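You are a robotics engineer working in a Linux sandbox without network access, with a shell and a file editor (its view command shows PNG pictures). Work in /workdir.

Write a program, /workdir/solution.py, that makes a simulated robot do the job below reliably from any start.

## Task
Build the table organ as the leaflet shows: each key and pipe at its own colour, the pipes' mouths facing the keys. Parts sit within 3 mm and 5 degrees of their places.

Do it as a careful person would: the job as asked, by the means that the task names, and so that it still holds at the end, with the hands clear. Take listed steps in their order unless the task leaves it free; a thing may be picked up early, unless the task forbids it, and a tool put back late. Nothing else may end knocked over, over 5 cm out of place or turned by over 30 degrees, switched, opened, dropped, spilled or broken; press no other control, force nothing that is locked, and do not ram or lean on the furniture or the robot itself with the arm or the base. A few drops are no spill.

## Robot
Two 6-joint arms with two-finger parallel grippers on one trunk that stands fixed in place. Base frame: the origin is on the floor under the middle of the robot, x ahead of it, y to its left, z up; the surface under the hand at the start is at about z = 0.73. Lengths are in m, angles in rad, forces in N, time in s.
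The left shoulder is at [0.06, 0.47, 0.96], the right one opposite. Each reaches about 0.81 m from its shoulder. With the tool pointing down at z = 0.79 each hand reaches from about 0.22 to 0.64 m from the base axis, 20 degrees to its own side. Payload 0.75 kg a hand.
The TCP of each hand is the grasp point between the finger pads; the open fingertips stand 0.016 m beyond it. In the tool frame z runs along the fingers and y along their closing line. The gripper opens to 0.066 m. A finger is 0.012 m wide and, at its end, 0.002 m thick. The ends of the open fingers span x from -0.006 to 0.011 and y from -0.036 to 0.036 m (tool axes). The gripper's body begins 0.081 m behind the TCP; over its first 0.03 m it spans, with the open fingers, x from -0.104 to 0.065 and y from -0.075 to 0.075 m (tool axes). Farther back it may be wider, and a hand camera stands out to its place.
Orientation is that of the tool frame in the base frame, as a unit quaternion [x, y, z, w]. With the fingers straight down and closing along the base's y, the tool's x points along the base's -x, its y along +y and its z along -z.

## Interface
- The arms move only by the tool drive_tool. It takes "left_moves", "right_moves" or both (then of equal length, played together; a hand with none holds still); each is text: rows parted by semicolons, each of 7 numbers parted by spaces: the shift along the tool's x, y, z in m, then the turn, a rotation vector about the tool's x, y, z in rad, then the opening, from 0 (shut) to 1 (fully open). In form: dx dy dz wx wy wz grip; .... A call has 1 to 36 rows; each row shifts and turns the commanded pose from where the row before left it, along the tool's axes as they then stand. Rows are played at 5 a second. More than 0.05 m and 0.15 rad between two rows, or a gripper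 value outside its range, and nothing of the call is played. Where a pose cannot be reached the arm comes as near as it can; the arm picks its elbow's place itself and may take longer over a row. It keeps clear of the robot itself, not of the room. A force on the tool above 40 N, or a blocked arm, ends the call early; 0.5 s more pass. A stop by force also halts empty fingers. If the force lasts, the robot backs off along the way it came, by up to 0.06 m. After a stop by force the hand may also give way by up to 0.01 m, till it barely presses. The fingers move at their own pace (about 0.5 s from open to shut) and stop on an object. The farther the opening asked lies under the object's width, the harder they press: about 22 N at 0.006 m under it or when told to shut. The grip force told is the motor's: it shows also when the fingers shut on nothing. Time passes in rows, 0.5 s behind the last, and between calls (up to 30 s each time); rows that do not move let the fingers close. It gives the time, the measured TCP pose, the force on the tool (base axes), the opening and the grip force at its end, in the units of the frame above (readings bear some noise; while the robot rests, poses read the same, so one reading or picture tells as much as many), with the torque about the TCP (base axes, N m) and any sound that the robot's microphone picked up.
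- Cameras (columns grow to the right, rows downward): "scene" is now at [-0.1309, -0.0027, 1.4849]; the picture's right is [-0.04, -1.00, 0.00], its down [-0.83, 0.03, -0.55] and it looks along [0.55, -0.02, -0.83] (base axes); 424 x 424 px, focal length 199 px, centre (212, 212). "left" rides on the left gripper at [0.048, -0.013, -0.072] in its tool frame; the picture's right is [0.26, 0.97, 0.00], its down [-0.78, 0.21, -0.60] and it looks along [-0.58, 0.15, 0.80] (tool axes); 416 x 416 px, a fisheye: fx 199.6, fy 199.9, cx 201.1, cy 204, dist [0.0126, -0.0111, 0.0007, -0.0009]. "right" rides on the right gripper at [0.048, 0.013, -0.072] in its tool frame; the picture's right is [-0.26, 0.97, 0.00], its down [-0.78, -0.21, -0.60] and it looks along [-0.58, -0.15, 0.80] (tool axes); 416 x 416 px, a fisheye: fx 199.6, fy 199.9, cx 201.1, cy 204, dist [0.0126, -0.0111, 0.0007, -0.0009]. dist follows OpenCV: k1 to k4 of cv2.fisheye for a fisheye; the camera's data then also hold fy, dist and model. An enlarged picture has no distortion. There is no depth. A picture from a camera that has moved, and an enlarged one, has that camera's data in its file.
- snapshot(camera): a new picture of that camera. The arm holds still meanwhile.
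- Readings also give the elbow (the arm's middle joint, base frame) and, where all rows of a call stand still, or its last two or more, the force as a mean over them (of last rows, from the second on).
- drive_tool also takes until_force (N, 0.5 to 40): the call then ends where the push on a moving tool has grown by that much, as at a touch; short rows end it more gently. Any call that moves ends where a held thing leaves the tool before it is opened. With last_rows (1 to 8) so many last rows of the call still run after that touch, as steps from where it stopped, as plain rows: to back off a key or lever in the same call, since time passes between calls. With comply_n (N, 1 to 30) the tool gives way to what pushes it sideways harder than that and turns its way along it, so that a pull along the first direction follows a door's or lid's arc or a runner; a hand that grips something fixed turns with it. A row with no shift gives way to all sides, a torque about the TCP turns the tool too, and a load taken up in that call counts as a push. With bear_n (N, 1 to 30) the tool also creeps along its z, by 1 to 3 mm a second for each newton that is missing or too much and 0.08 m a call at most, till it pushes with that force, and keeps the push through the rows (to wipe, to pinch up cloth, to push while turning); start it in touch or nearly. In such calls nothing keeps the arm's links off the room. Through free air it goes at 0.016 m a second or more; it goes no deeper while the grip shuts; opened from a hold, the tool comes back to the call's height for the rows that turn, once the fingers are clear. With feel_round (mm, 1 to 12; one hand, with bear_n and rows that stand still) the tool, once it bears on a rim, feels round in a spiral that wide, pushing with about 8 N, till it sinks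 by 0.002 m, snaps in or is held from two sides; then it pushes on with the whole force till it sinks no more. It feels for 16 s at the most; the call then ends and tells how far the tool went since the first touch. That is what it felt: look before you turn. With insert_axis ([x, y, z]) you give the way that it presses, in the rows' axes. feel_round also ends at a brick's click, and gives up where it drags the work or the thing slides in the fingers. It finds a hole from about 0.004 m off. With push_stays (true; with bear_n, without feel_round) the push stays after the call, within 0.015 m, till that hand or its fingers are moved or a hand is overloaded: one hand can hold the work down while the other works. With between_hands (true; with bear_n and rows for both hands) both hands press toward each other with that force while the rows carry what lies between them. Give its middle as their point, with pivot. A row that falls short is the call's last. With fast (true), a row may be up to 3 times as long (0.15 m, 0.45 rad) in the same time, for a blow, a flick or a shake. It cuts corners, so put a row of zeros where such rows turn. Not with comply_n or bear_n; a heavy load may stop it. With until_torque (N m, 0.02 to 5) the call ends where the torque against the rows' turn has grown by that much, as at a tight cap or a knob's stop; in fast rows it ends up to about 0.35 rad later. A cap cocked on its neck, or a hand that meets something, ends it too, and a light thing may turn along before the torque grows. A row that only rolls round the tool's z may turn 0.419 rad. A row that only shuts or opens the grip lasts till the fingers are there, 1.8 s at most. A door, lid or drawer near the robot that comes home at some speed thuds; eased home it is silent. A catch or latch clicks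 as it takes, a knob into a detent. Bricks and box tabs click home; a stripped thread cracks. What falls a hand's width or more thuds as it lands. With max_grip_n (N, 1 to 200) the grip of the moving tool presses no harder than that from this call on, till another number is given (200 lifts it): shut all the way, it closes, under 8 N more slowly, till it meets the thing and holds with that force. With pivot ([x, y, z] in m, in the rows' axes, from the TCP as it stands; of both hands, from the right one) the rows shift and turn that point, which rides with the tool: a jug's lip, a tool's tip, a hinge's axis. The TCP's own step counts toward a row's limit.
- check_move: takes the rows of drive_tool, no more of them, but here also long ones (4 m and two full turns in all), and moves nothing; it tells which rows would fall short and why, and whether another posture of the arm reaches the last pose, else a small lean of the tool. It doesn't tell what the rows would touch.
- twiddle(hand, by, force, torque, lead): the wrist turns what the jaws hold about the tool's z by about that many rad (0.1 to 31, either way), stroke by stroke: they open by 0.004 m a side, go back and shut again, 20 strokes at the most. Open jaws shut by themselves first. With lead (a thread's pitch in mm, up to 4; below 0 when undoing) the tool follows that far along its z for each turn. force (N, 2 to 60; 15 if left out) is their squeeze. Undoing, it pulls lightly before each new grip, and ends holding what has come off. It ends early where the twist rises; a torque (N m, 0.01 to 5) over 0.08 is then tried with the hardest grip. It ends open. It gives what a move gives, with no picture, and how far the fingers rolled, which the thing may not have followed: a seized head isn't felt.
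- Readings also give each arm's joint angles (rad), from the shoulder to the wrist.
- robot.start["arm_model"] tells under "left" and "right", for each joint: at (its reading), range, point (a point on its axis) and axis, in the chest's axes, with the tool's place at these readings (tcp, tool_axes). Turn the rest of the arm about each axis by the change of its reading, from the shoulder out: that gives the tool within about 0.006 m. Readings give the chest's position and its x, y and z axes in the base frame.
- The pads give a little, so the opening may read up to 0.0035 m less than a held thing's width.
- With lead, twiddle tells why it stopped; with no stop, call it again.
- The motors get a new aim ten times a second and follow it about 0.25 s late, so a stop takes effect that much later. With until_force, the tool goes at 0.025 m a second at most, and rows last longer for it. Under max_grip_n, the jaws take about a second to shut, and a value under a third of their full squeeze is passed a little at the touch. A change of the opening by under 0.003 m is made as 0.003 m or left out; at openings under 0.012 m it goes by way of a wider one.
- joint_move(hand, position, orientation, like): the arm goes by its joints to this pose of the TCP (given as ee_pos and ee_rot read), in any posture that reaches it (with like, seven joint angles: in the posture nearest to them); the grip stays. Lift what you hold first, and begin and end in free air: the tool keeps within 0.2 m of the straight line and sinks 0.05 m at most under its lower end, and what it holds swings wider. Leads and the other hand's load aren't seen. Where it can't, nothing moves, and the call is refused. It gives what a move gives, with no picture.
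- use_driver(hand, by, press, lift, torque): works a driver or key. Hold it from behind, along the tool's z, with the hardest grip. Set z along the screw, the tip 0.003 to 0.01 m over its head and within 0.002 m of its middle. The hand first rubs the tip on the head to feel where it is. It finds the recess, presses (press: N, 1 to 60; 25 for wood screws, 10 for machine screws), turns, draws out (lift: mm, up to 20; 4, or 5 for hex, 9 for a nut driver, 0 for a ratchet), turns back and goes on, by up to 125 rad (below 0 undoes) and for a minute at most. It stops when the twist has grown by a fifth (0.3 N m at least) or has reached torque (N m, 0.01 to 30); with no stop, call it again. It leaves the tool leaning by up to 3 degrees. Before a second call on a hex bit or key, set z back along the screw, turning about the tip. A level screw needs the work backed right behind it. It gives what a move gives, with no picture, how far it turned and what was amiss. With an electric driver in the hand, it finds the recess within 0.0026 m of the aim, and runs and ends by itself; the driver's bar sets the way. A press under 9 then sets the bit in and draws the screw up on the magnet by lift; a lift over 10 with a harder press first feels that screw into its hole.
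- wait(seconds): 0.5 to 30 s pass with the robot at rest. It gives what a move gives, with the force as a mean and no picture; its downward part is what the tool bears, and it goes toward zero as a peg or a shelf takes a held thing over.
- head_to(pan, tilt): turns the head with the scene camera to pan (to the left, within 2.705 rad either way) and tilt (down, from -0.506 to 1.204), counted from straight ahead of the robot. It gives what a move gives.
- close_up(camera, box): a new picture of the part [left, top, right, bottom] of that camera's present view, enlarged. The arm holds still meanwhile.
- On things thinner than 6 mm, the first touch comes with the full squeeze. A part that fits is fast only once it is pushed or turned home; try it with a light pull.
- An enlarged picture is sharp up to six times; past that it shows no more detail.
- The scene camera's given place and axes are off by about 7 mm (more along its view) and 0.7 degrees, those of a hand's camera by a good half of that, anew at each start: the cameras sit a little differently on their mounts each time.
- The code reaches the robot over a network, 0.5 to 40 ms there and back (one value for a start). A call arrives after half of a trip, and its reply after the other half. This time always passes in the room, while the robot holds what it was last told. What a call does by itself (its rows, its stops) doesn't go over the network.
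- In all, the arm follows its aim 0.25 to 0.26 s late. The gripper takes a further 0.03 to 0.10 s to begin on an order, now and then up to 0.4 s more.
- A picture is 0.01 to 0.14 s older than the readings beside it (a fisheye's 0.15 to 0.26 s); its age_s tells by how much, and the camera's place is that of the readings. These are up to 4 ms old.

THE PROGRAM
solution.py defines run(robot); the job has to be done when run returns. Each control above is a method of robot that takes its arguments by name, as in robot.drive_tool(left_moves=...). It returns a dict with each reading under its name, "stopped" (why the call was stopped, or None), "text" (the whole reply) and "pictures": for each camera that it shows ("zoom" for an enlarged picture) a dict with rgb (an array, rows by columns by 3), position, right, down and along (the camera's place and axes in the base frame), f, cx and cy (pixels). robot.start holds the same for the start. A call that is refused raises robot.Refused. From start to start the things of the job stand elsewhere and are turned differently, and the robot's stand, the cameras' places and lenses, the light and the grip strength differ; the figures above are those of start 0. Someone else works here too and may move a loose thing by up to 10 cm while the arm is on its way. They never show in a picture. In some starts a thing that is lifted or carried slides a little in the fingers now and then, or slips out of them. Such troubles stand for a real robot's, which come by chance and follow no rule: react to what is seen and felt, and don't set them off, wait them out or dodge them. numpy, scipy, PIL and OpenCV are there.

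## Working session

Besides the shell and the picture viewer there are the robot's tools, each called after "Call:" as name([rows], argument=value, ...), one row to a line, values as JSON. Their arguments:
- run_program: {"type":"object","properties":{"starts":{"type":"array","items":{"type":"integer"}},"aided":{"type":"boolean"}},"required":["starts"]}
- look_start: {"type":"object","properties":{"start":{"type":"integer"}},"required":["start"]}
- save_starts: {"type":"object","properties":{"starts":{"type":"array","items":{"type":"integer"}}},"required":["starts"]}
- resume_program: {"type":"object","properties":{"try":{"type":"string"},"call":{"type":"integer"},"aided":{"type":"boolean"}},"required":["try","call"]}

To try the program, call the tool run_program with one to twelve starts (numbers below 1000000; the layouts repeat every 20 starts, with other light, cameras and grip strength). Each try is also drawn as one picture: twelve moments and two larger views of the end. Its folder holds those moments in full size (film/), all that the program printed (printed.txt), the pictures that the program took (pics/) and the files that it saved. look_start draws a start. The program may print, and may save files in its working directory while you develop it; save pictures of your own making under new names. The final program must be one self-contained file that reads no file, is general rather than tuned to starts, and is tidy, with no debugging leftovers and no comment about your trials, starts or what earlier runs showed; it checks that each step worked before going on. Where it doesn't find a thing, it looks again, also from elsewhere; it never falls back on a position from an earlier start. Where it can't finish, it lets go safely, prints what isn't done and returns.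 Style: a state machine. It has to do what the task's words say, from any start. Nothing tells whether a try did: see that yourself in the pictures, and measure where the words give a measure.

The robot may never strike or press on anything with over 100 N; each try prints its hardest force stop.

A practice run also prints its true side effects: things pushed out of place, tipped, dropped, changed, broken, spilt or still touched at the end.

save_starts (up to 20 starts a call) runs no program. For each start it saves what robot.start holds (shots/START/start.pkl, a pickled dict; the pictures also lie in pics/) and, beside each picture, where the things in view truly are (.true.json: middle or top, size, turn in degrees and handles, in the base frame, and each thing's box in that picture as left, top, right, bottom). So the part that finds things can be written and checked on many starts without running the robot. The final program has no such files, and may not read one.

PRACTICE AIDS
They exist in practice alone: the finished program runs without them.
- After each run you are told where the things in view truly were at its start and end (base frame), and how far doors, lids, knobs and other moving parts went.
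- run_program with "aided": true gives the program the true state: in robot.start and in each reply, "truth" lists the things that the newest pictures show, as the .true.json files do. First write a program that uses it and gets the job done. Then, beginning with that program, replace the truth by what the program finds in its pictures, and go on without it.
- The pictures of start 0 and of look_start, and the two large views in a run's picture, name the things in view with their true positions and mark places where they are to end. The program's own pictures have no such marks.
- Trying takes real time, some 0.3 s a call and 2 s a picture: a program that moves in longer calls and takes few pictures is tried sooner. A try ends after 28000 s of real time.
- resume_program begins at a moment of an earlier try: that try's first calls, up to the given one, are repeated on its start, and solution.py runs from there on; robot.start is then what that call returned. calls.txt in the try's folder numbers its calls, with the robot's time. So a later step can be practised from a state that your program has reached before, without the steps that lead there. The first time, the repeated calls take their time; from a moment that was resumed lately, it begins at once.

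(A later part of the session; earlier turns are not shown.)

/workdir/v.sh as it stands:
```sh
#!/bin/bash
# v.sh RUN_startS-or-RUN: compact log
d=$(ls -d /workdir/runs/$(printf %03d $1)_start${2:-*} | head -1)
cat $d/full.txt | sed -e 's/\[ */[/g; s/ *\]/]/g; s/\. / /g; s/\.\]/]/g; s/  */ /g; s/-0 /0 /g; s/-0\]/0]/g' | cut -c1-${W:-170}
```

View /workdir/tmp/show.png

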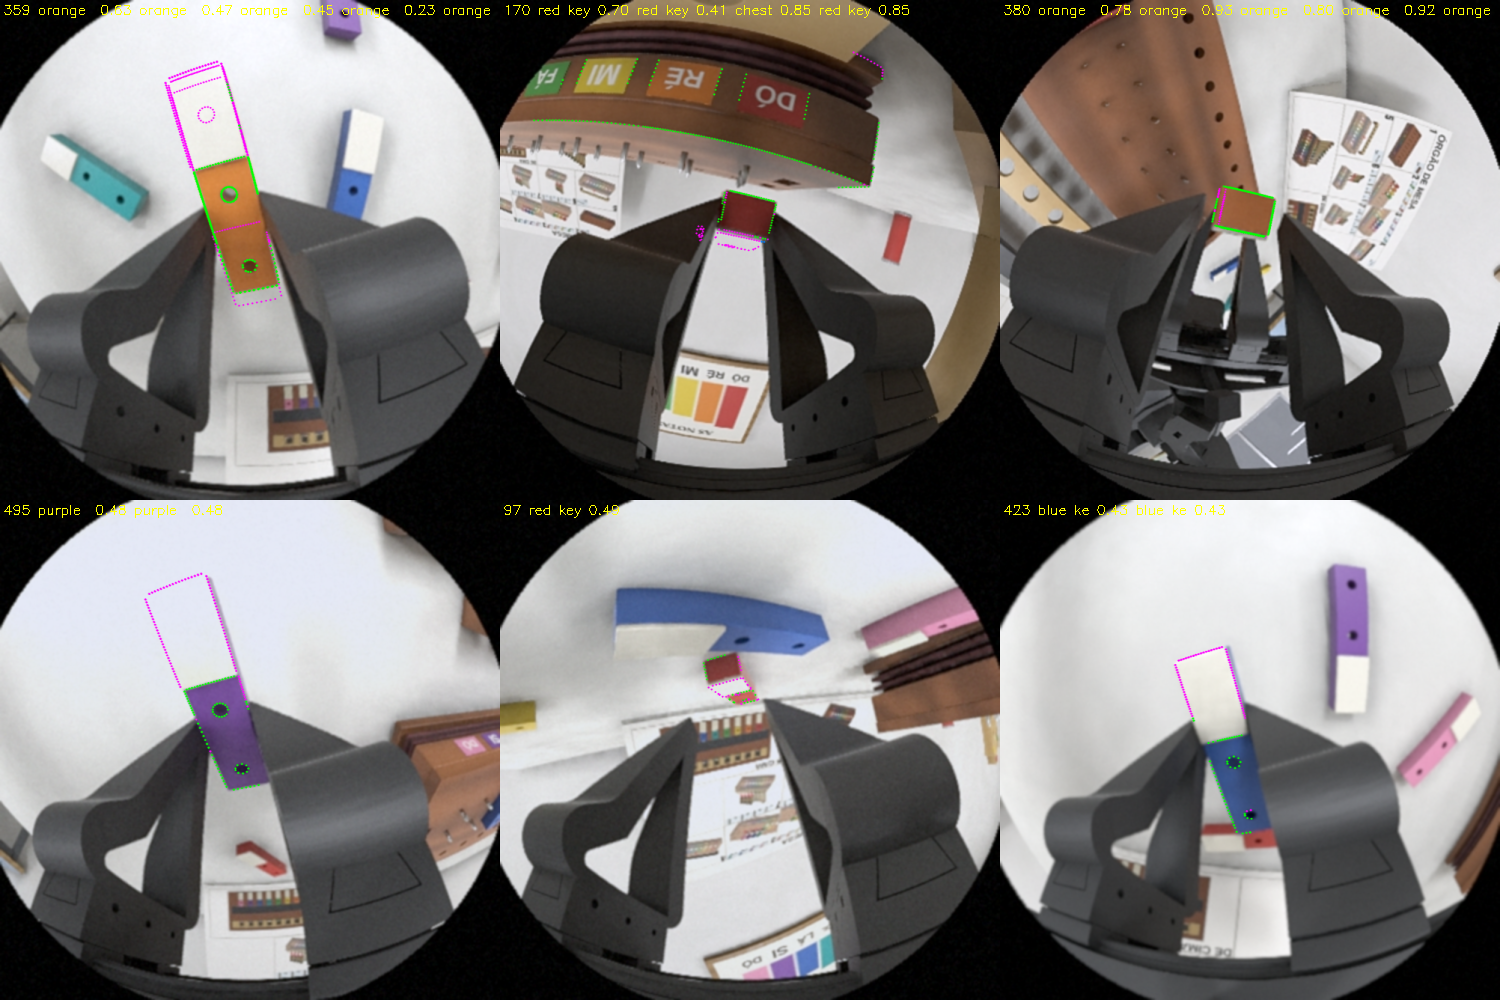

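```bash
cd /workdir && ls && wc -l parts/*.py && cat build.sh ed.py v2.sh
```

```text
build.sh
dev
ed.py
f1.py
f2.py
f3.py
f4.py
f5.py
f6.py
f7.py
f8.py
f9.py
fric.py
g1.py
kin.py
kin2.py
kin3.py
lib.py
mock.py
mont.py
parts
pics
runs
shots
show.py
show2.py
solution.py
src
st1.py
start0
t1.py
t10.py
t11.py
t12.py
t13.py
t14.py
t15.py
t16.py
t17.py
t18.py
t19.py
t2.py
t20.py
t21.py
t3.py
t4.py
t4b.py
t5.py
t6.py
t7.py
t8.py
t9.py
tmp
v.sh
v2.sh
    12 parts/00_head.py
   173 parts/10_geometry.py
    95 parts/15_build.py
   192 parts/20_parts.py
   150 parts/25_things.py
   259 parts/30_vision.py
   199 parts/40_arm.py
   286 parts/50_scene.py
   360 parts/60_planning.py
   270 parts/70_skills.py
   206 parts/80_job.py
  2202 total
#!/bin/bash
# build.sh [extra files]
cd /workdir; python - "$@" <<'P'
import glob,sys
s='\n\n'.join(open(f).read().rstrip('\n')+'\n' for f in sorted(glob.glob('parts/*.py')))
for f in sys.argv[1:]: s+=open(f).read()
open('solution.py','w').write(s); compile(s,'solution.py','exec')
P
def sub(f,a,b,n=1):
    s=open('/workdir/parts/'+f).read(); assert s.count(a)>=1,(f,a); assert n==0 or s.count(a)==n,(f,a,s.count(a)); open('/workdir/parts/'+f,'w').write(s.replace(a,b))
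def span(f,a,b,new):
    s=open('/workdir/parts/'+f).read(); i=s.index(a); j=s.index(b,i+1) if b else len(s); open('/workdir/parts/'+f,'w').write(s[:i]+new+s[j:])
#!/bin/bash
# v2.sh RUN START: terse log
W=400 /workdir/v.sh $1 $2 | grep -vE "^ [0-9]+ \[|onchest.*[0-9] $" | sed -E 's/ q\[[^]]*\]//g; s/ cost/ c/g; s/tip//g; s/right \[/R[/g; s/left \[/L[/g; s/; the commanded pose.*//; s/ x\[[^]]* (-?)[0-9.]+\]/ x\1/g; s/gap/g/g; s/joint_move it found.*//; s/ off \[.*//' | cut -c1-${W:-130}
```

```bash
cd /workdir && cat parts/00_head.py parts/10_geometry.py parts/15_build.py parts/20_parts.py parts/25_things.py
```

```text
"""Builds the table organ in the leaflet's order: keys, key rail, pipe rack, tall pipes, short pipes.

The head camera finds the parts. The hand cameras measure each part against the fingers and against
the chest, so that the soft arms are steered by what is seen. The job runs as a state machine.
"""
from copy import copy
from itertools import product

import cv2
import numpy as np
from scipy.optimize import least_squares
from scipy.spatial.transform import Rotation
# ---------------------------------------------------------------- poses

MM = 0.001
DEG = np.pi / 180
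X, Y, Z = np.eye(3)


def Rx(a):
    c, s = np.cos(a), np.sin(a)
    return np.array([[1, 0, 0], [0, c, -s], [0, s, c]])


def Ry(a):
    c, s = np.cos(a), np.sin(a)
    return np.array([[c, 0, s], [0, 1, 0], [-s, 0, c]])


def Rz(a):
    c, s = np.cos(a), np.sin(a)
    return np.array([[c, -s, 0], [s, c, 0], [0, 0, 1]])


def pose(R=np.eye(3), p=(0, 0, 0)):
    T = np.eye(4)
    T[:3, :3], T[:3, 3] = R, p
    return T


def shift(x=0.0, y=0.0, z=0.0):
    return pose(p=(x, y, z))


def raised(T, height):
    return shift(z=height) @ T


def inv(T):
    return pose(T[:3, :3].T, -T[:3, :3].T @ T[:3, 3])


def apply(T, points):
    return np.asarray(points) @ T[:3, :3].T + T[:3, 3]


def skew(v):
    return np.array([[0, -v[2], v[1]], [v[2], 0, -v[0]], [-v[1], v[0], 0]])


def from_twist(xi):
    """The pose for a shift xi[:3] and a rotation vector xi[3:]."""
    return pose(cv2.Rodrigues(np.asarray(xi[3:], float))[0], xi[:3])


def to_twist(T):
    return np.r_[T[:3, 3], Rotation.from_matrix(T[:3, :3]).as_rotvec()]


def adjoint(T):
    """Maps a small twist in T's own frame to the frame that T is given in."""
    A = np.zeros((6, 6))
    A[:3, :3] = A[3:, 3:] = T[:3, :3]
    A[:3, 3:] = skew(T[:3, 3]) @ T[:3, :3]
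    return A


def spread(lengths, angles):
    """A pose covariance from standard deviations in mm and degrees."""
    return np.diag(np.r_[np.broadcast_to(lengths, 3) * MM, np.broadcast_to(angles, 3) * DEG] ** 2)


def carried(cov, T):
    """A pose covariance, expressed in the frame T instead of its own."""
    A = adjoint(inv(T))
    return A @ cov @ A.T


def widened(info, cov):
    """What is left of some information about a pose when noise with the spread cov is added."""
    return np.linalg.solve(np.eye(6) + info @ cov, info)


def yaw_of(T):
    return np.arctan2(T[1, 0], T[0, 0])


def tilt_of(T):
    return np.arccos(np.clip(T[2, 2], -1, 1))


def wrap(a):
    return (a + np.pi) % (2 * np.pi) - np.pi


def flat(x, y, z, yaw):
    return pose(Rz(yaw), (x, y, z))


def levelled(T, z):
    return flat(T[0, 3], T[1, 3], z, yaw_of(T))


def between(A, B, t):
    return A @ from_twist(t * to_twist(inv(A) @ B))


def apart(A, B):
    """Distance and angle between two poses."""
    xi = to_twist(inv(A) @ B)
    return np.linalg.norm(xi[:3]), np.linalg.norm(xi[3:])


class Boxes:
    """A set of oriented boxes: poses of their middles and half sizes."""

    def __init__(self, poses=(), halves=()):
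        self.T = np.array(poses, float).reshape(-1, 4, 4)
        self.half = np.array(halves, float).reshape(-1, 3)

    @staticmethod
    def of(*corners):
        lo, hi = np.array(corners, float).transpose(1, 0, 2)
        return Boxes([pose(p=c) for c in (lo + hi) / 2], np.abs(hi - lo) / 2)

    def __add__(self, other):
        return Boxes(np.concatenate([self.T, other.T]), np.concatenate([self.half, other.half]))

    def moved(self, T):
        return Boxes(T @ self.T, self.half)

    def grown(self, margin):
        return Boxes(self.T, self.half + margin)

    def local(self, points):
        return (points[None] - self.T[:, None, :3, 3]) @ self.T[:, :3, :3]

    def only(self, keep):
        return Boxes(self.T[keep], self.half[keep])

    def distances(self, point):
        return np.linalg.norm(np.maximum(np.abs(self.local(point[None])[:, 0]) - self.half, 0), axis=1)

    def clearance(self, points, limit=0.05):
        """The least distance from the points to the boxes (negative inside), up to limit."""
        lo, hi = points.min(0), points.max(0)
        reach = np.einsum("nij,nj->ni", np.abs(self.T[:, :3, :3]), self.half) + limit
        close = self.only(((self.T[:, :3, 3] + reach > lo) & (self.T[:, :3, 3] - reach < hi)).all(1))
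        if not len(close.T):
            return limit
        d = np.abs(close.local(points)) - close.half[:, None]
        deepest = d.max(2).min()
        if deepest <= 0 or deepest > limit:
            return min(deepest, limit)
        return min(limit, np.sqrt((np.maximum(d, 0) ** 2).sum(2).min()))

    def hide(self, points):
        """Which points the boxes hide from the origin."""
        if not len(self.T):
            return np.zeros(len(points), bool)
        eye = self.local(np.zeros((1, 3)))
        ray = self.local(points) - eye
        ray[np.abs(ray) < 1e-9] = 1e-9
        a, b = (-self.half[:, None] - eye) / ray, (self.half[:, None] - eye) / ray
        enter, leave = np.minimum(a, b).max(2), np.maximum(a, b).min(2)
        return ((enter < leave) & (enter < 1) & (leave > 0)).any(0)

    def surface(self, step):
        """Points on the boxes' faces."""
        out = []
        for T, half in zip(self.T, self.half):
            ticks = [np.linspace(-1, 1, int(np.ceil(2 * h / step)) + 1) for h in half]
            grid = np.stack(np.meshgrid(*ticks), -1).reshape(-1, 3)
            out.append(apply(T, grid[np.abs(grid).max(1) > 0.999] * half))
        return np.vstack(out)
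# ---------------------------------------------------------------- the robot's build

TABLE = 0.73
SIDES = {"left": -1.0, "right": 1.0}
JOINTS = [0, 1, 3, 4, 5, 6]
LOWEST = np.array([-1.2, -1.3, 0.52, -2.85, -1.65, -2.85])
HIGHEST = np.array([2.2, 1.14, 2.7, 2.85, 2.0, 2.85])
RESERVE = np.array([0.2, 0.055, 0.2, 0.15, 0.13, 0.15])
UPPER_ARM, FOREARM, HAND = np.array([0.06, 0, 0.3]), 0.3, 0.2
DOWN = np.diag([-1.0, 1.0, -1.0])
FULL_OPENING = 66 * MM
FINGERTIP = np.array([3.8, 0, 16]) * MM
CAMERA_MOUNTS = {
    "left": pose(Rotation.from_rotvec([-0.5437, -0.4184, 1.2642]).as_matrix(), np.array([48.3, -12.8, -72.5]) * MM),
    "right": pose(Rotation.from_rotvec([-0.4476, -0.5823, 1.7596]).as_matrix(), np.array([48.3, 12.8, -72.5]) * MM),
}
HAND_BODY = Boxes.of(*MM * np.array([
    [(-21, -75, -107), (21, 75, -81)], [(21, -32, -108), (65, 32, -81)], [(42, -22, -81), (58, 22, -73)],
    [(-50, -38, -145), (25, 38, -107)], [(-122, -25, -145), (-50, 25, -99)], [(-28, -38, -232), (28, 38, -145)]]))
HAND_POINTS = HAND_BODY.surface(0.024)
LIMB_RADIUS = 0.042


def shoulder_of(side):
    return np.array([0.06, -0.47 * SIDES[side], 0.96])


def chain(side, q):
    """The elbow, the wrist and the tool's pose at the joint angles q."""
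    s = SIDES[side]
    base = Rz(s * q[0])
    forearm = base @ Ry(q[1] + q[2])
    elbow = shoulder_of(side) + base @ Ry(q[1]) @ UPPER_ARM
    wrist = elbow + FOREARM * forearm[:, 2]
    R = forearm @ Rz(s * q[3]) @ Ry(q[4]) @ Rz(s * q[5])
    return elbow, wrist, pose(R, wrist + HAND * R[:, 2])


def tool_at(side, q):
    return chain(side, q)[2]


def postures(side, T):
    """Joint angles for the tool pose T with the elbow up, for both ways to turn the wrist."""
    s, upper = SIDES[side], np.linalg.norm(UPPER_ARM)
    w = T[:3, 3] - HAND * T[:3, 2] - shoulder_of(side)
    span = np.sqrt(w @ w)
    if not 0.05 < span < upper + FOREARM:
        return []
    heading, slope = np.arctan2(w[1], w[0]), np.arccos(w[2] / span)
    lift = slope - np.arccos((upper ** 2 + span ** 2 - FOREARM ** 2) / (2 * upper * span))
    lift -= np.arctan2(UPPER_ARM[0], UPPER_ARM[2])
    reach = slope + np.arccos((FOREARM ** 2 + span ** 2 - upper ** 2) / (2 * FOREARM * span))
    M = (Rz(heading) @ Ry(reach)).T @ T[:3, :3]
    bend = np.arccos(min(max(M[2, 2], -1), 1))
    return [np.array([s * heading, lift, reach - lift, s * np.arctan2(g * M[1, 2], g * M[0, 2]), g * bend,
                      s * np.arctan2(g * M[2, 1], -g * M[2, 0])]) for g in (1, -1)]


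def finger_section(depth):
    """A finger's extent in x and, from its tip's inner face, in y, at a depth behind the tip (mm)."""
    return max(-1.5 - 0.38 * depth, -30), 9 + 0.22 * depth + 9 * (depth > 50), 0.09 * depth, min(2.8 + 0.41 * depth, 27)


FINGER_DEPTHS = np.array([0, 4, 8, 13, 18, 24, 31, 40, 50, 60, 72, 84, 97])


def finger_points(opening):
    """Points on the surface of both fingers, in the tool frame."""
    return np.vstack([(FINGER_SURFACE + Y * opening / 2) * (1, side, 1) for side in (-1, 1)])


def finger_track(opening, length):
    """The fingers' points, and those that their tips pass on the way in."""
    points = finger_points(opening)
    tips = points[points[:, 2] > 0.011]
    return np.vstack([points] + [tips - Z * back for back in np.linspace(0, length, 6)[1:]])


def finger_boxes(opening):
    ends = FINGER_SLICES + Y * opening / 2
    return Boxes.of(*ends, *ends * (1, -1, 1))


def finger_model():
    points, slices = [], []
    for near, far in zip(FINGER_DEPTHS, FINGER_DEPTHS[1:]):
        x0, x1, y0, y1 = finger_section(near)
        points += [(x, y, 16 - near) for x in (x0, (x0 + x1) / 2, x1) for y in (y0, y1)]
        x0, x1, y0, y1 = finger_section((near + far) / 2)
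        slices.append([(x0, y0, 16 - far), (x1, y1, 16 - near)])
    return np.array(points) * MM, np.array(slices) * MM


FINGER_SURFACE, FINGER_SLICES = finger_model()
# ---------------------------------------------------------------- the parts

PIXEL_ORIGIN = 0.5
FISHEYE_RIM = 1.02
HAND_SHADOW = ((0.06, 0.115), (0.85, 0.0))
EDGE_STEP = 1.0 * MM
EDGE_NOISE = 0.5
EDGE_RUN = 45

# Colour in percent of the table's white; its range in the two colour ratios, in shade and in glare.
VIVID = (0.13, 0.18, 0.55, 0.25)
PAINTS = {
    "red": ((85, 29, 27), VIVID), "orange": ((103, 57, 24), VIVID), "yellow": ((99, 86, 26), VIVID),
    "green": ((38, 74, 34), VIVID), "teal": ((22, 66, 68), (0.2, 0.16, 0.55, 0.25)),
    "blue": ((26, 43, 83), VIVID), "purple": ((55, 34, 75), VIVID), "pink": ((100, 62, 80), VIVID),
    "ivory": ((108, 106, 102), (0.07, 0.1, 0.55, 0.25)),
    "teak": ((66, 42, 30), (0.14, 0.18, 0.45, 0.3)),
    "pine": ((90, 76, 51), (0.08, 0.12, 0.5, 0.3)),
    "oak": ((68, 53, 37), (0.07, 0.1, 0.35, 0.2)),
    "grey": ((85, 85, 85), (0.06, 0.1, 0.4, 0.12)),
    "black": ((22, 22, 23), (0.2, 0.18, 1.0, 0.5)),
    "hole": ((24, 13, 7), (0.5, 0.6, 1.5, 0.6)),
    "dark": ((22, 21, 20), (1.5, 1.5, 1.5, 0.6)),
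    "bore": ((48, 39, 23), (0.15, 0.25, 0.9, 0.35)),
}
PAINT = {name: i for i, name in enumerate(PAINTS)}
BLACK = PAINT["black"]
COLOURS = list(PAINTS)[:8]


class Shape:
    """A part's solid boxes and its edges, each with the two faces that meet in it. Built in mm."""

    def __init__(self):
        self.rows, self.boxes = [], Boxes()

    def edge(self, a, b, faces, smooth=False):
        """faces: for each side its normal, its direction away from the edge, and its paint."""
        a, b = np.array(a) * MM, np.array(b) * MM
        length = np.linalg.norm(b - a)
        for rank, s in enumerate(np.arange(1.2 * MM, length - 1.1 * MM, EDGE_STEP)):
            self.rows.append((a + (b - a) * s / length, (b - a) / length, rank, faces, smooth))

    def solid(self, lo, hi):
        self.boxes += Boxes.of((np.array(lo) * MM, np.array(hi) * MM))

    def block(self, lo, hi, paint, omit=(), **face_paints):
        """A box with its edges; omit names faces (as "+z") whose edges don't show."""
        self.solid(lo, hi)
        ends = np.array([lo, hi], float)
        for k in range(3):
            i, j = (k + 1) % 3, (k + 2) % 3
            for si, sj in ((0, 0), (0, 1), (1, 0), (1, 1)):
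                names = ["-+"[si] + "xyz"[i], "-+"[sj] + "xyz"[j]]
                if set(names) & set(omit):
                    continue
                a, b = ends.copy()
                a[i] = b[i] = ends[si, i]
                a[j] = b[j] = ends[sj, j]
                ni, nj = np.eye(3)[i] * (2 * si - 1), np.eye(3)[j] * (2 * sj - 1)
                paints = [face_paints.get(FACE_NAMES[n], paint) for n in names]
                self.edge(a, b, ((ni, -nj, paints[0]), (nj, -ni, paints[1])))

    def seam(self, a, b, normal, toward, paint, other):
        """The border between two paints on one face; paint lies toward the given direction."""
        self.edge(a, b, ((normal, toward, paint), (normal, -toward, other)))

    def patch(self, centre, u, v, paint, ground):
        """A rectangle with the half sides u and v on a face whose normal is u x v."""
        centre, u, v = np.array([centre, u, v], float)
        normal = np.cross(u, v) / np.linalg.norm(np.cross(u, v))
        for out, side in ((u, v), (-u, v), (v, u), (-v, u)):
            self.seam(centre + out - side, centre + out + side, normal, -out / np.linalg.norm(out), paint, ground)

    def ring(self, centre, diameter, paint, ground, through=False):
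        """A round hole in an upper face. What shows through an open one is unknown."""
        count = max(12, int(np.pi * diameter * MM / EDGE_STEP))
        for rank in range(count):
            out = Rz(2 * np.pi * rank / count) @ X
            inside = (-Z, -out, paint) if through else (Z, -out, paint)
            point = (np.array(centre) + out * diameter / 2) * MM
            self.rows.append((point, np.cross(Z, out), rank, ((Z, out, ground), inside), False))

    def rod(self, diameter, bottom, top, paint):
        """A round rod along z, which shows only by its outline."""
        for a in np.arange(12) * 30 * DEG:
            out, n1, n2 = (Rz(a + d) @ X for d in (0, -15 * DEG, 15 * DEG))
            faces = ((n1, np.cross(n1, Z), paint), (n2, np.cross(Z, n2), paint))
            self.edge(out * diameter / 2 + bottom * Z, out * diameter / 2 + top * Z, faces, smooth=True)

    def done(self):
        self.points, self.tangents, self.ranks, self.smooth = (np.array([r[k] for r in self.rows]) for k in (0, 1, 2, 4))
        self.normals, self.inward = (np.array([[f[k] for f in r[3]] for r in self.rows]) for k in range(2))
        self.paints = np.array([[PAINT[f[2]] for f in r[3]] for r in self.rows])
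        return self

    def joined(self, other, T, edges):
        """This shape with the solids, and perhaps the edges, of another one at T."""
        both = copy(self)
        both.boxes = self.boxes + other.boxes.moved(T)
        if edges:
            added = {"points": apply(T, other.points), "ranks": other.ranks, "smooth": other.smooth, "paints": other.paints}
            added.update({name: getattr(other, name) @ T[:3, :3].T for name in ("tangents", "normals", "inward")})
            for name, values in added.items():
                setattr(both, name, np.concatenate([getattr(self, name), values]))
        return both


FACE_NAMES = {"-x": "left", "+x": "right", "-y": "front", "+y": "back", "-z": "under", "+z": "top"}
NOTE_X = (np.arange(8) - 3.5) * 36
SEMITONES = np.array([0, 2, 4, 5, 7, 9, 11, 12])
PIPE_HEIGHTS = 54 + 156 * 2 ** (-SEMITONES / 12)
PIPE_WIDTHS = 26 - 0.8 * np.arange(8)
CHEST_HEIGHT = 66
KEY_Y, RAIL_Y, RACK_Y, SLOT_X = -40, -8, 56, 158
STAND_HOLES = np.array(list(product((-87, -29, 29, 87), (-36.5, 36.5), (6,)))) * MM
ORGAN = np.array([(x, y, z) for x in (-175, 175) for y in (-85, 85) for z in (-CHEST_HEIGHT, 205)]) * MM


def chest_shape():
    """The origin is the middle of the top; the keys lie toward -y and red toward -x."""
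    s = Shape()
    s.block((-175, -85, -10), (175, 85, 0), "teak", omit=("-z",))
    s.block((-174.4, -84.5, -32), (174.4, 84.5, -10), "teak", omit=("-z", "+z"))
    s.block((-174.4, -84, -64), (174.4, 84, -54), "teak", omit=("+z",))
    s.solid((-170, -80, -54), (170, 80, -32))
    for x, colour in zip(NOTE_X, COLOURS):
        s.ring((x, RACK_Y, 0), 10.4, "hole", "teak")
        for side in (-1, 1):
            s.seam((x + 13.15 * side, -84.7, -31), (x + 13.15 * side, -84.7, -15), -Y, -side * X, colour, "teak")
    for x in (-SLOT_X, SLOT_X):
        for y in (RAIL_Y, RACK_Y):
            s.patch((x, y, 0), 6.4 * X, 16.4 * Y, "hole", "teak")
    return s.done()


def stand_shape():
    s = Shape()
    s.block((-115, -62, 0), (115, 62, 38), "oak")
    return s.done()


def key_shape(colour):
    """The origin is the middle of the underside; the ivory lies toward -y."""
    s = Shape()
    s.block((-10, -44, 0), (10, 44, 14), colour, omit=("+z",))
    s.block((-10, -44.8, 14), (10, -10, 16), "ivory", omit=("-z", "+y"), left=colour, right=colour, front=colour)
    s.seam((-10, -10, 16), (10, -10, 16), Z, -Y, "ivory", colour)
    for side in (-1, 1):
        s.edge((10 * side, -10, 14), (10 * side, 44, 14), ((Z, -side * X, colour), (side * X, -Z, colour)))
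    s.edge((-10, 44, 14), (10, 44, 14), ((Z, -Y, colour), (Y, -Z, colour)))
    for y in (2, 32):
        s.ring((0, y, 14), 5.7, "dark", colour)
    return s.done()


def bridge_shape(paint, legs, height, hole=0, rounding=0.0):
    """The rail or the rack: a bar along x on two feet. The origin lies midway between their soles."""
    s = Shape()
    s.block(np.array([-164, -16, legs]) + rounding, np.array([164, 16, height]) - rounding, paint)
    for x in (-SLOT_X, SLOT_X):
        s.block((x - 6, -16, 0.5), (x + 6, 16, legs), "teak", omit=("+z",))
    for x in NOTE_X if hole else ():
        s.ring((x, 0, height), hole, paint, paint, through=True)
    return s.done()


def pipe_shape(colour, width, height):
    """The origin is the tip of the foot; the mouth faces -y."""
    s, w = Shape(), width / 2
    s.block((-w, -w, 46), (w, w, height), "pine")
    s.block((-w + 0.3, -w - 3, 47), (w - 0.3, -w, 65), colour, omit=("+y",))
    s.patch((0, 0, height), (w - 3) * X, (w - 3) * Y, "bore", "pine")
    for z, toward in ((height - 18, Z), (height - 4, -Z)):
        s.seam((-w, -w, z), (w, -w, z), -Y, toward, colour, "pine")
    s.rod(14.8, 18, 46, "teak")
    s.rod(10, 1.5, 10.5, "teak")
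    s.solid((-3.4, -3.4, 0), (3.4, 3.4, 18))
    s.solid((-5, -5, 18), (5, 5, 46))
    return s.done()


def finger_outline(opening):
    """The fingers' straight edges that their own camera sees, in the tool frame."""
    s, facing = Shape(), np.array([0.6, 0, -0.8])
    for side in (-1, 1):
        tip, corner, root, outer, flank = (
            np.array([(8.75, 0, 16.2), (-0.95, 0, 16.2), (-24.13, 6.47, -48), (8.6, 2.85, 16.2), (14.94, 15.19, -14)])
            + Y * opening / MM / 2) * (1, side, 1)
        for a, b, inward in ((tip, corner, side * Y), (corner, root, side * Y), (outer, flank, -side * Y - Z)):
            s.edge(a, b, ((facing, inward, "black"), (-facing, inward, "black")))
    return s.done()
class Grasp:
    """A tool pose in a part's frame, the part's width between the fingers, and how awkward the hold is.

    A grasp that leans off the part's faces holds it askew, somewhere between itself and the grasp square.
    """

    def __init__(self, T, width, cost=0.0):
        self.T, self.width, self.cost, self.square = T, width, cost, self

    @property
    def leans(self):
        return self.square is not self


def grasps_on(spots, axis, width, approach, tilts, leans=()):
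    """Grasps that close along an axis, or lean off it, with the fingertips as deep as the spots (mm, with a cost)."""
    found = []
    for (spot, cost), tilt, closing in product(spots, tilts, (axis, -axis)):
        for lean in (0, *leans):
            turn = Rotation.from_rotvec(np.cross(axis, approach) * lean * DEG) * Rotation.from_rotvec(axis * tilt * DEG)
            y, z = turn.apply([closing, approach])
            R = np.column_stack([np.cross(y, z), y, z])
            corner = 5.2 * abs(np.sin(tilt * DEG)) + 0.3 * width * abs(np.sin(lean * DEG))
            T = pose(R, (spot - corner * approach) * MM - R @ FINGERTIP)
            found.append(Grasp(T, width * MM, cost + (tilt / 70) ** 2 + abs(lean) / 8))
            if lean:
                found[-1].square = found[-2].square
    return found


class Rest:
    """A way to rest, and the patch of paint (at mark, in mm) by which the thing is then found."""

    def __init__(self, R, height, paint, mark, axis=None, length=0):
        self.T, self.paint, self.mark = pose(R, Z * height * MM), paint, np.array(mark) * MM
        self.axis, self.length = axis, length * MM


class Thing:
    """Something on the table. T is its pose in the base frame, or None while that isn't known.

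    rests are the ways in which it is laid out, falls those in which it may land. Once it has been
    lost from sight after being handled, it is unsure which of its look-alike turns, the twins, it has.
    """

    def __init__(self, name, shape, rests, falls=()):
        self.name, self.shape, self.rests, self.falls = name, shape, rests, list(falls)
        self.surface = shape.boxes.surface(0.015)
        self.T, self.handled, self.unsure, self.twins = None, False, False, []

    def boxes(self):
        return Boxes() if self.T is None else self.shape.boxes.moved(self.T)


class Part(Thing):
    """A thing with a home (in the chest's frame), which its feet enter straight down over depth.

    seat is its pose on the chest once it is built in. spare grasps serve when it has fallen over.
    core is a point midway between each pair of faces that the fingers may grip.
    """

    def __init__(self, kind, name, shape, rests, falls, home, depth, feet, grasps, spare, core, turns=()):
        super().__init__(name, shape, rests, falls)
        self.core = np.array(core) * MM
        self.twins = [pose(R, self.core - R @ self.core) for R in turns]
        self.kind, self.depth, self.feet, self.grasps, self.spare = kind, depth * MM, np.array(feet) * MM, grasps, spare
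        self.square = [g for g in grasps if not g.leans]
        self.homes = [flat(*np.array(home) * MM, yaw) for yaw in ((0, np.pi) if kind == "bridge" else (0,))]
        self.seat = None

    def home_near(self, D):
        return min(self.homes, key=lambda home: apart(home, D)[1])

    def locks(self, other):
        """Whether this part, once seated, keeps another from being lifted out."""
        return self.name == "key rail" and other.kind == "key" or self.kind == "pipe" and other.name == "pipe rack"

    def squared(self, T):
        """The tool pose T on this part as the flat pads make it: square to two faces, with the part in their middle."""
        line, tip = max((X, Y, Z, -X, -Y, -Z), key=lambda axis: axis @ T[:3, 1]), apply(T, FINGERTIP)
        R = Rotation.align_vectors([line], [T[:3, 1]])[0].as_matrix() @ T[:3, :3]
        return pose(R, tip + line * (line @ (self.core - tip)) - R @ FINGERTIP)


def make_chest():
    return Thing("chest", chest_shape(), [Rest(np.eye(3), CHEST_HEIGHT, "teak", (0, 0, -8), X, 360)])


def wall_grasps():
    """Grasps of the chest by the wall between a slot and the end beside it."""
    spots = [((side * (SLOT_X + 11.7), y, -7), 0) for side in (-1, 1) for y in (RAIL_Y, RACK_Y)]
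    return grasps_on(spots, X, 10.6, -Z, (0, -15, 15, -30, 30))


def make_stand():
    return Thing("pipe stand", stand_shape(), [Rest(np.eye(3), 0, "oak", (0, 0, 30), X, 230)])


def make_key(i):
    colour, tilts, along = COLOURS[i], (0, -12, 12, -24, 24, -34, 34, -44, 44), (-32, -14, 10, 32)
    grasps = grasps_on([((0, y, 4.5), abs(y) / 200) for y in along], X, 20, -Z, tilts, (-12, 12))
    for end in (-1, 1):
        grasps += grasps_on([((0, 32 * end, 4.5), 0.2)], X, 20, -Z, (-54 * end, -64 * end))
    spare = grasps_on([((0, y, 11), 0) for y in along], X, 20, Z, tilts[:7])
    for side in (-1, 1):
        spare += grasps_on([((-5 * side, y, 7), 0) for y in (-28, 10, 32)], Z, 15, -side * X, tilts[:7])
    rests = [Rest(np.eye(3), 0, colour, (0, y, 11), Y, length) for y, length in ((17, 55), (8, 80))]
    falls = [Rest(Ry(side * 90 * DEG), 10, colour, (-6 * side, 0, 7), Y, 88) for side in (-1, 1)]
    falls.append(Rest(Ry(np.pi), 15.5, colour, (0, 0, 3), Y, 88))
    return Part("key", colour + " key", key_shape(colour), rests, falls, (NOTE_X[i], KEY_Y, 0), 12,
                [(0, 2, 0), (0, 32, 0)], grasps, spare, (0, 0, 7.3), (Rx(np.pi), Ry(np.pi), Rz(np.pi)))


def make_bridge(name, paint, legs, height, y, **finish):
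    tilts, along = (0, -15, 15, -30, 30, -42, 42, -52, 52), (0, -36, 36, -72, 72)
    grasps = grasps_on([((x, 0, legs - 4), (x / 80) ** 2) for x in along], Y, 32, -Z, tilts, (-12, 12))
    spare = grasps_on([((x, 0, height - 2.5), (x / 80) ** 2) for x in along], Y, 32, Z, tilts[:5])
    for side in (-1, 1):
        spots = [((x, -4 * side, (legs + height) / 2), (x / 80) ** 2) for x in along]
        spare += grasps_on(spots, Z, height - legs, -side * Y, tilts[:5])
    rests = [Rest(np.eye(3), 0, paint, (0, 0, height - 2), X, 328)]
    falls = [Rest(Rx(side * 90 * DEG), 16, paint, (0, 6 * side, height - 4), X, 328) for side in (-1, 1)]
    falls.append(Rest(Rx(np.pi), height, paint, (0, 0, legs + 2), X, 304))
    return Part("bridge", name, bridge_shape(paint, legs, height, **finish), rests, falls, (0, y, -10), 10,
                [-SLOT_X * X, SLOT_X * X], grasps, spare, (0, 0, (legs + height) / 2))


def make_pipe(i):
    colour, width, height = COLOURS[i], PIPE_WIDTHS[i], PIPE_HEIGHTS[i]
    tilts = (0, -20, 20, -35, 35, -50, 50, -65, 65, -80, 80)
    spots = [((0, 0, height - d), d / 200) for d in (20, 40, 62)]
    grasps = grasps_on(spots, X, width, -Z, tilts) + grasps_on(spots, Y, width, -Z, tilts)
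    for side in (-1, 1):
        shallow = [((0, -4.5 * side, height - d), 0.3) for d in (20, 40)]
        grasps += grasps_on(shallow, X, width, -Z, side * np.array([50, 65, 80]))
    spare = []
    for axis, approach in ((X, Y), (X, -Y), (Y, X), (Y, -X)):
        spots = [(z * Z + (width / 2 - 6) * approach, 0) for z in (75, height / 2 + 23, height - 20)]
        spare += grasps_on(spots, axis, width, approach, tilts[:5])
    rests = [Rest(np.eye(3), 6, colour, (0, -width / 2, height - 11), None, width)]
    falls = [Rest(Rx(90 * DEG) @ Rz(k * 90 * DEG), width / 2, "pine", (0, 0, height / 2 + 23), Z, height - 46) for k in range(4)]
    return Part("pipe", colour + " pipe", pipe_shape(colour, width, height), rests, falls, (NOTE_X[i], RACK_Y, -10), 40,
                [(0, 0, 0), (0, 0, 30)], grasps, spare, (0, 0, 0), [Rz(k * 90 * DEG) for k in (1, 2, 3)])


def make_parts():
    """All parts, in the leaflet's order."""
    rail = make_bridge("key rail", "black", 27, 37, RAIL_Y, rounding=0.45)
    rack = make_bridge("pipe rack", "pine", 32, 40, RACK_Y, hole=15.8)
    return [make_key(i) for i in range(8)] + [rail, rack] + [make_pipe(i) for i in range(8)]
```

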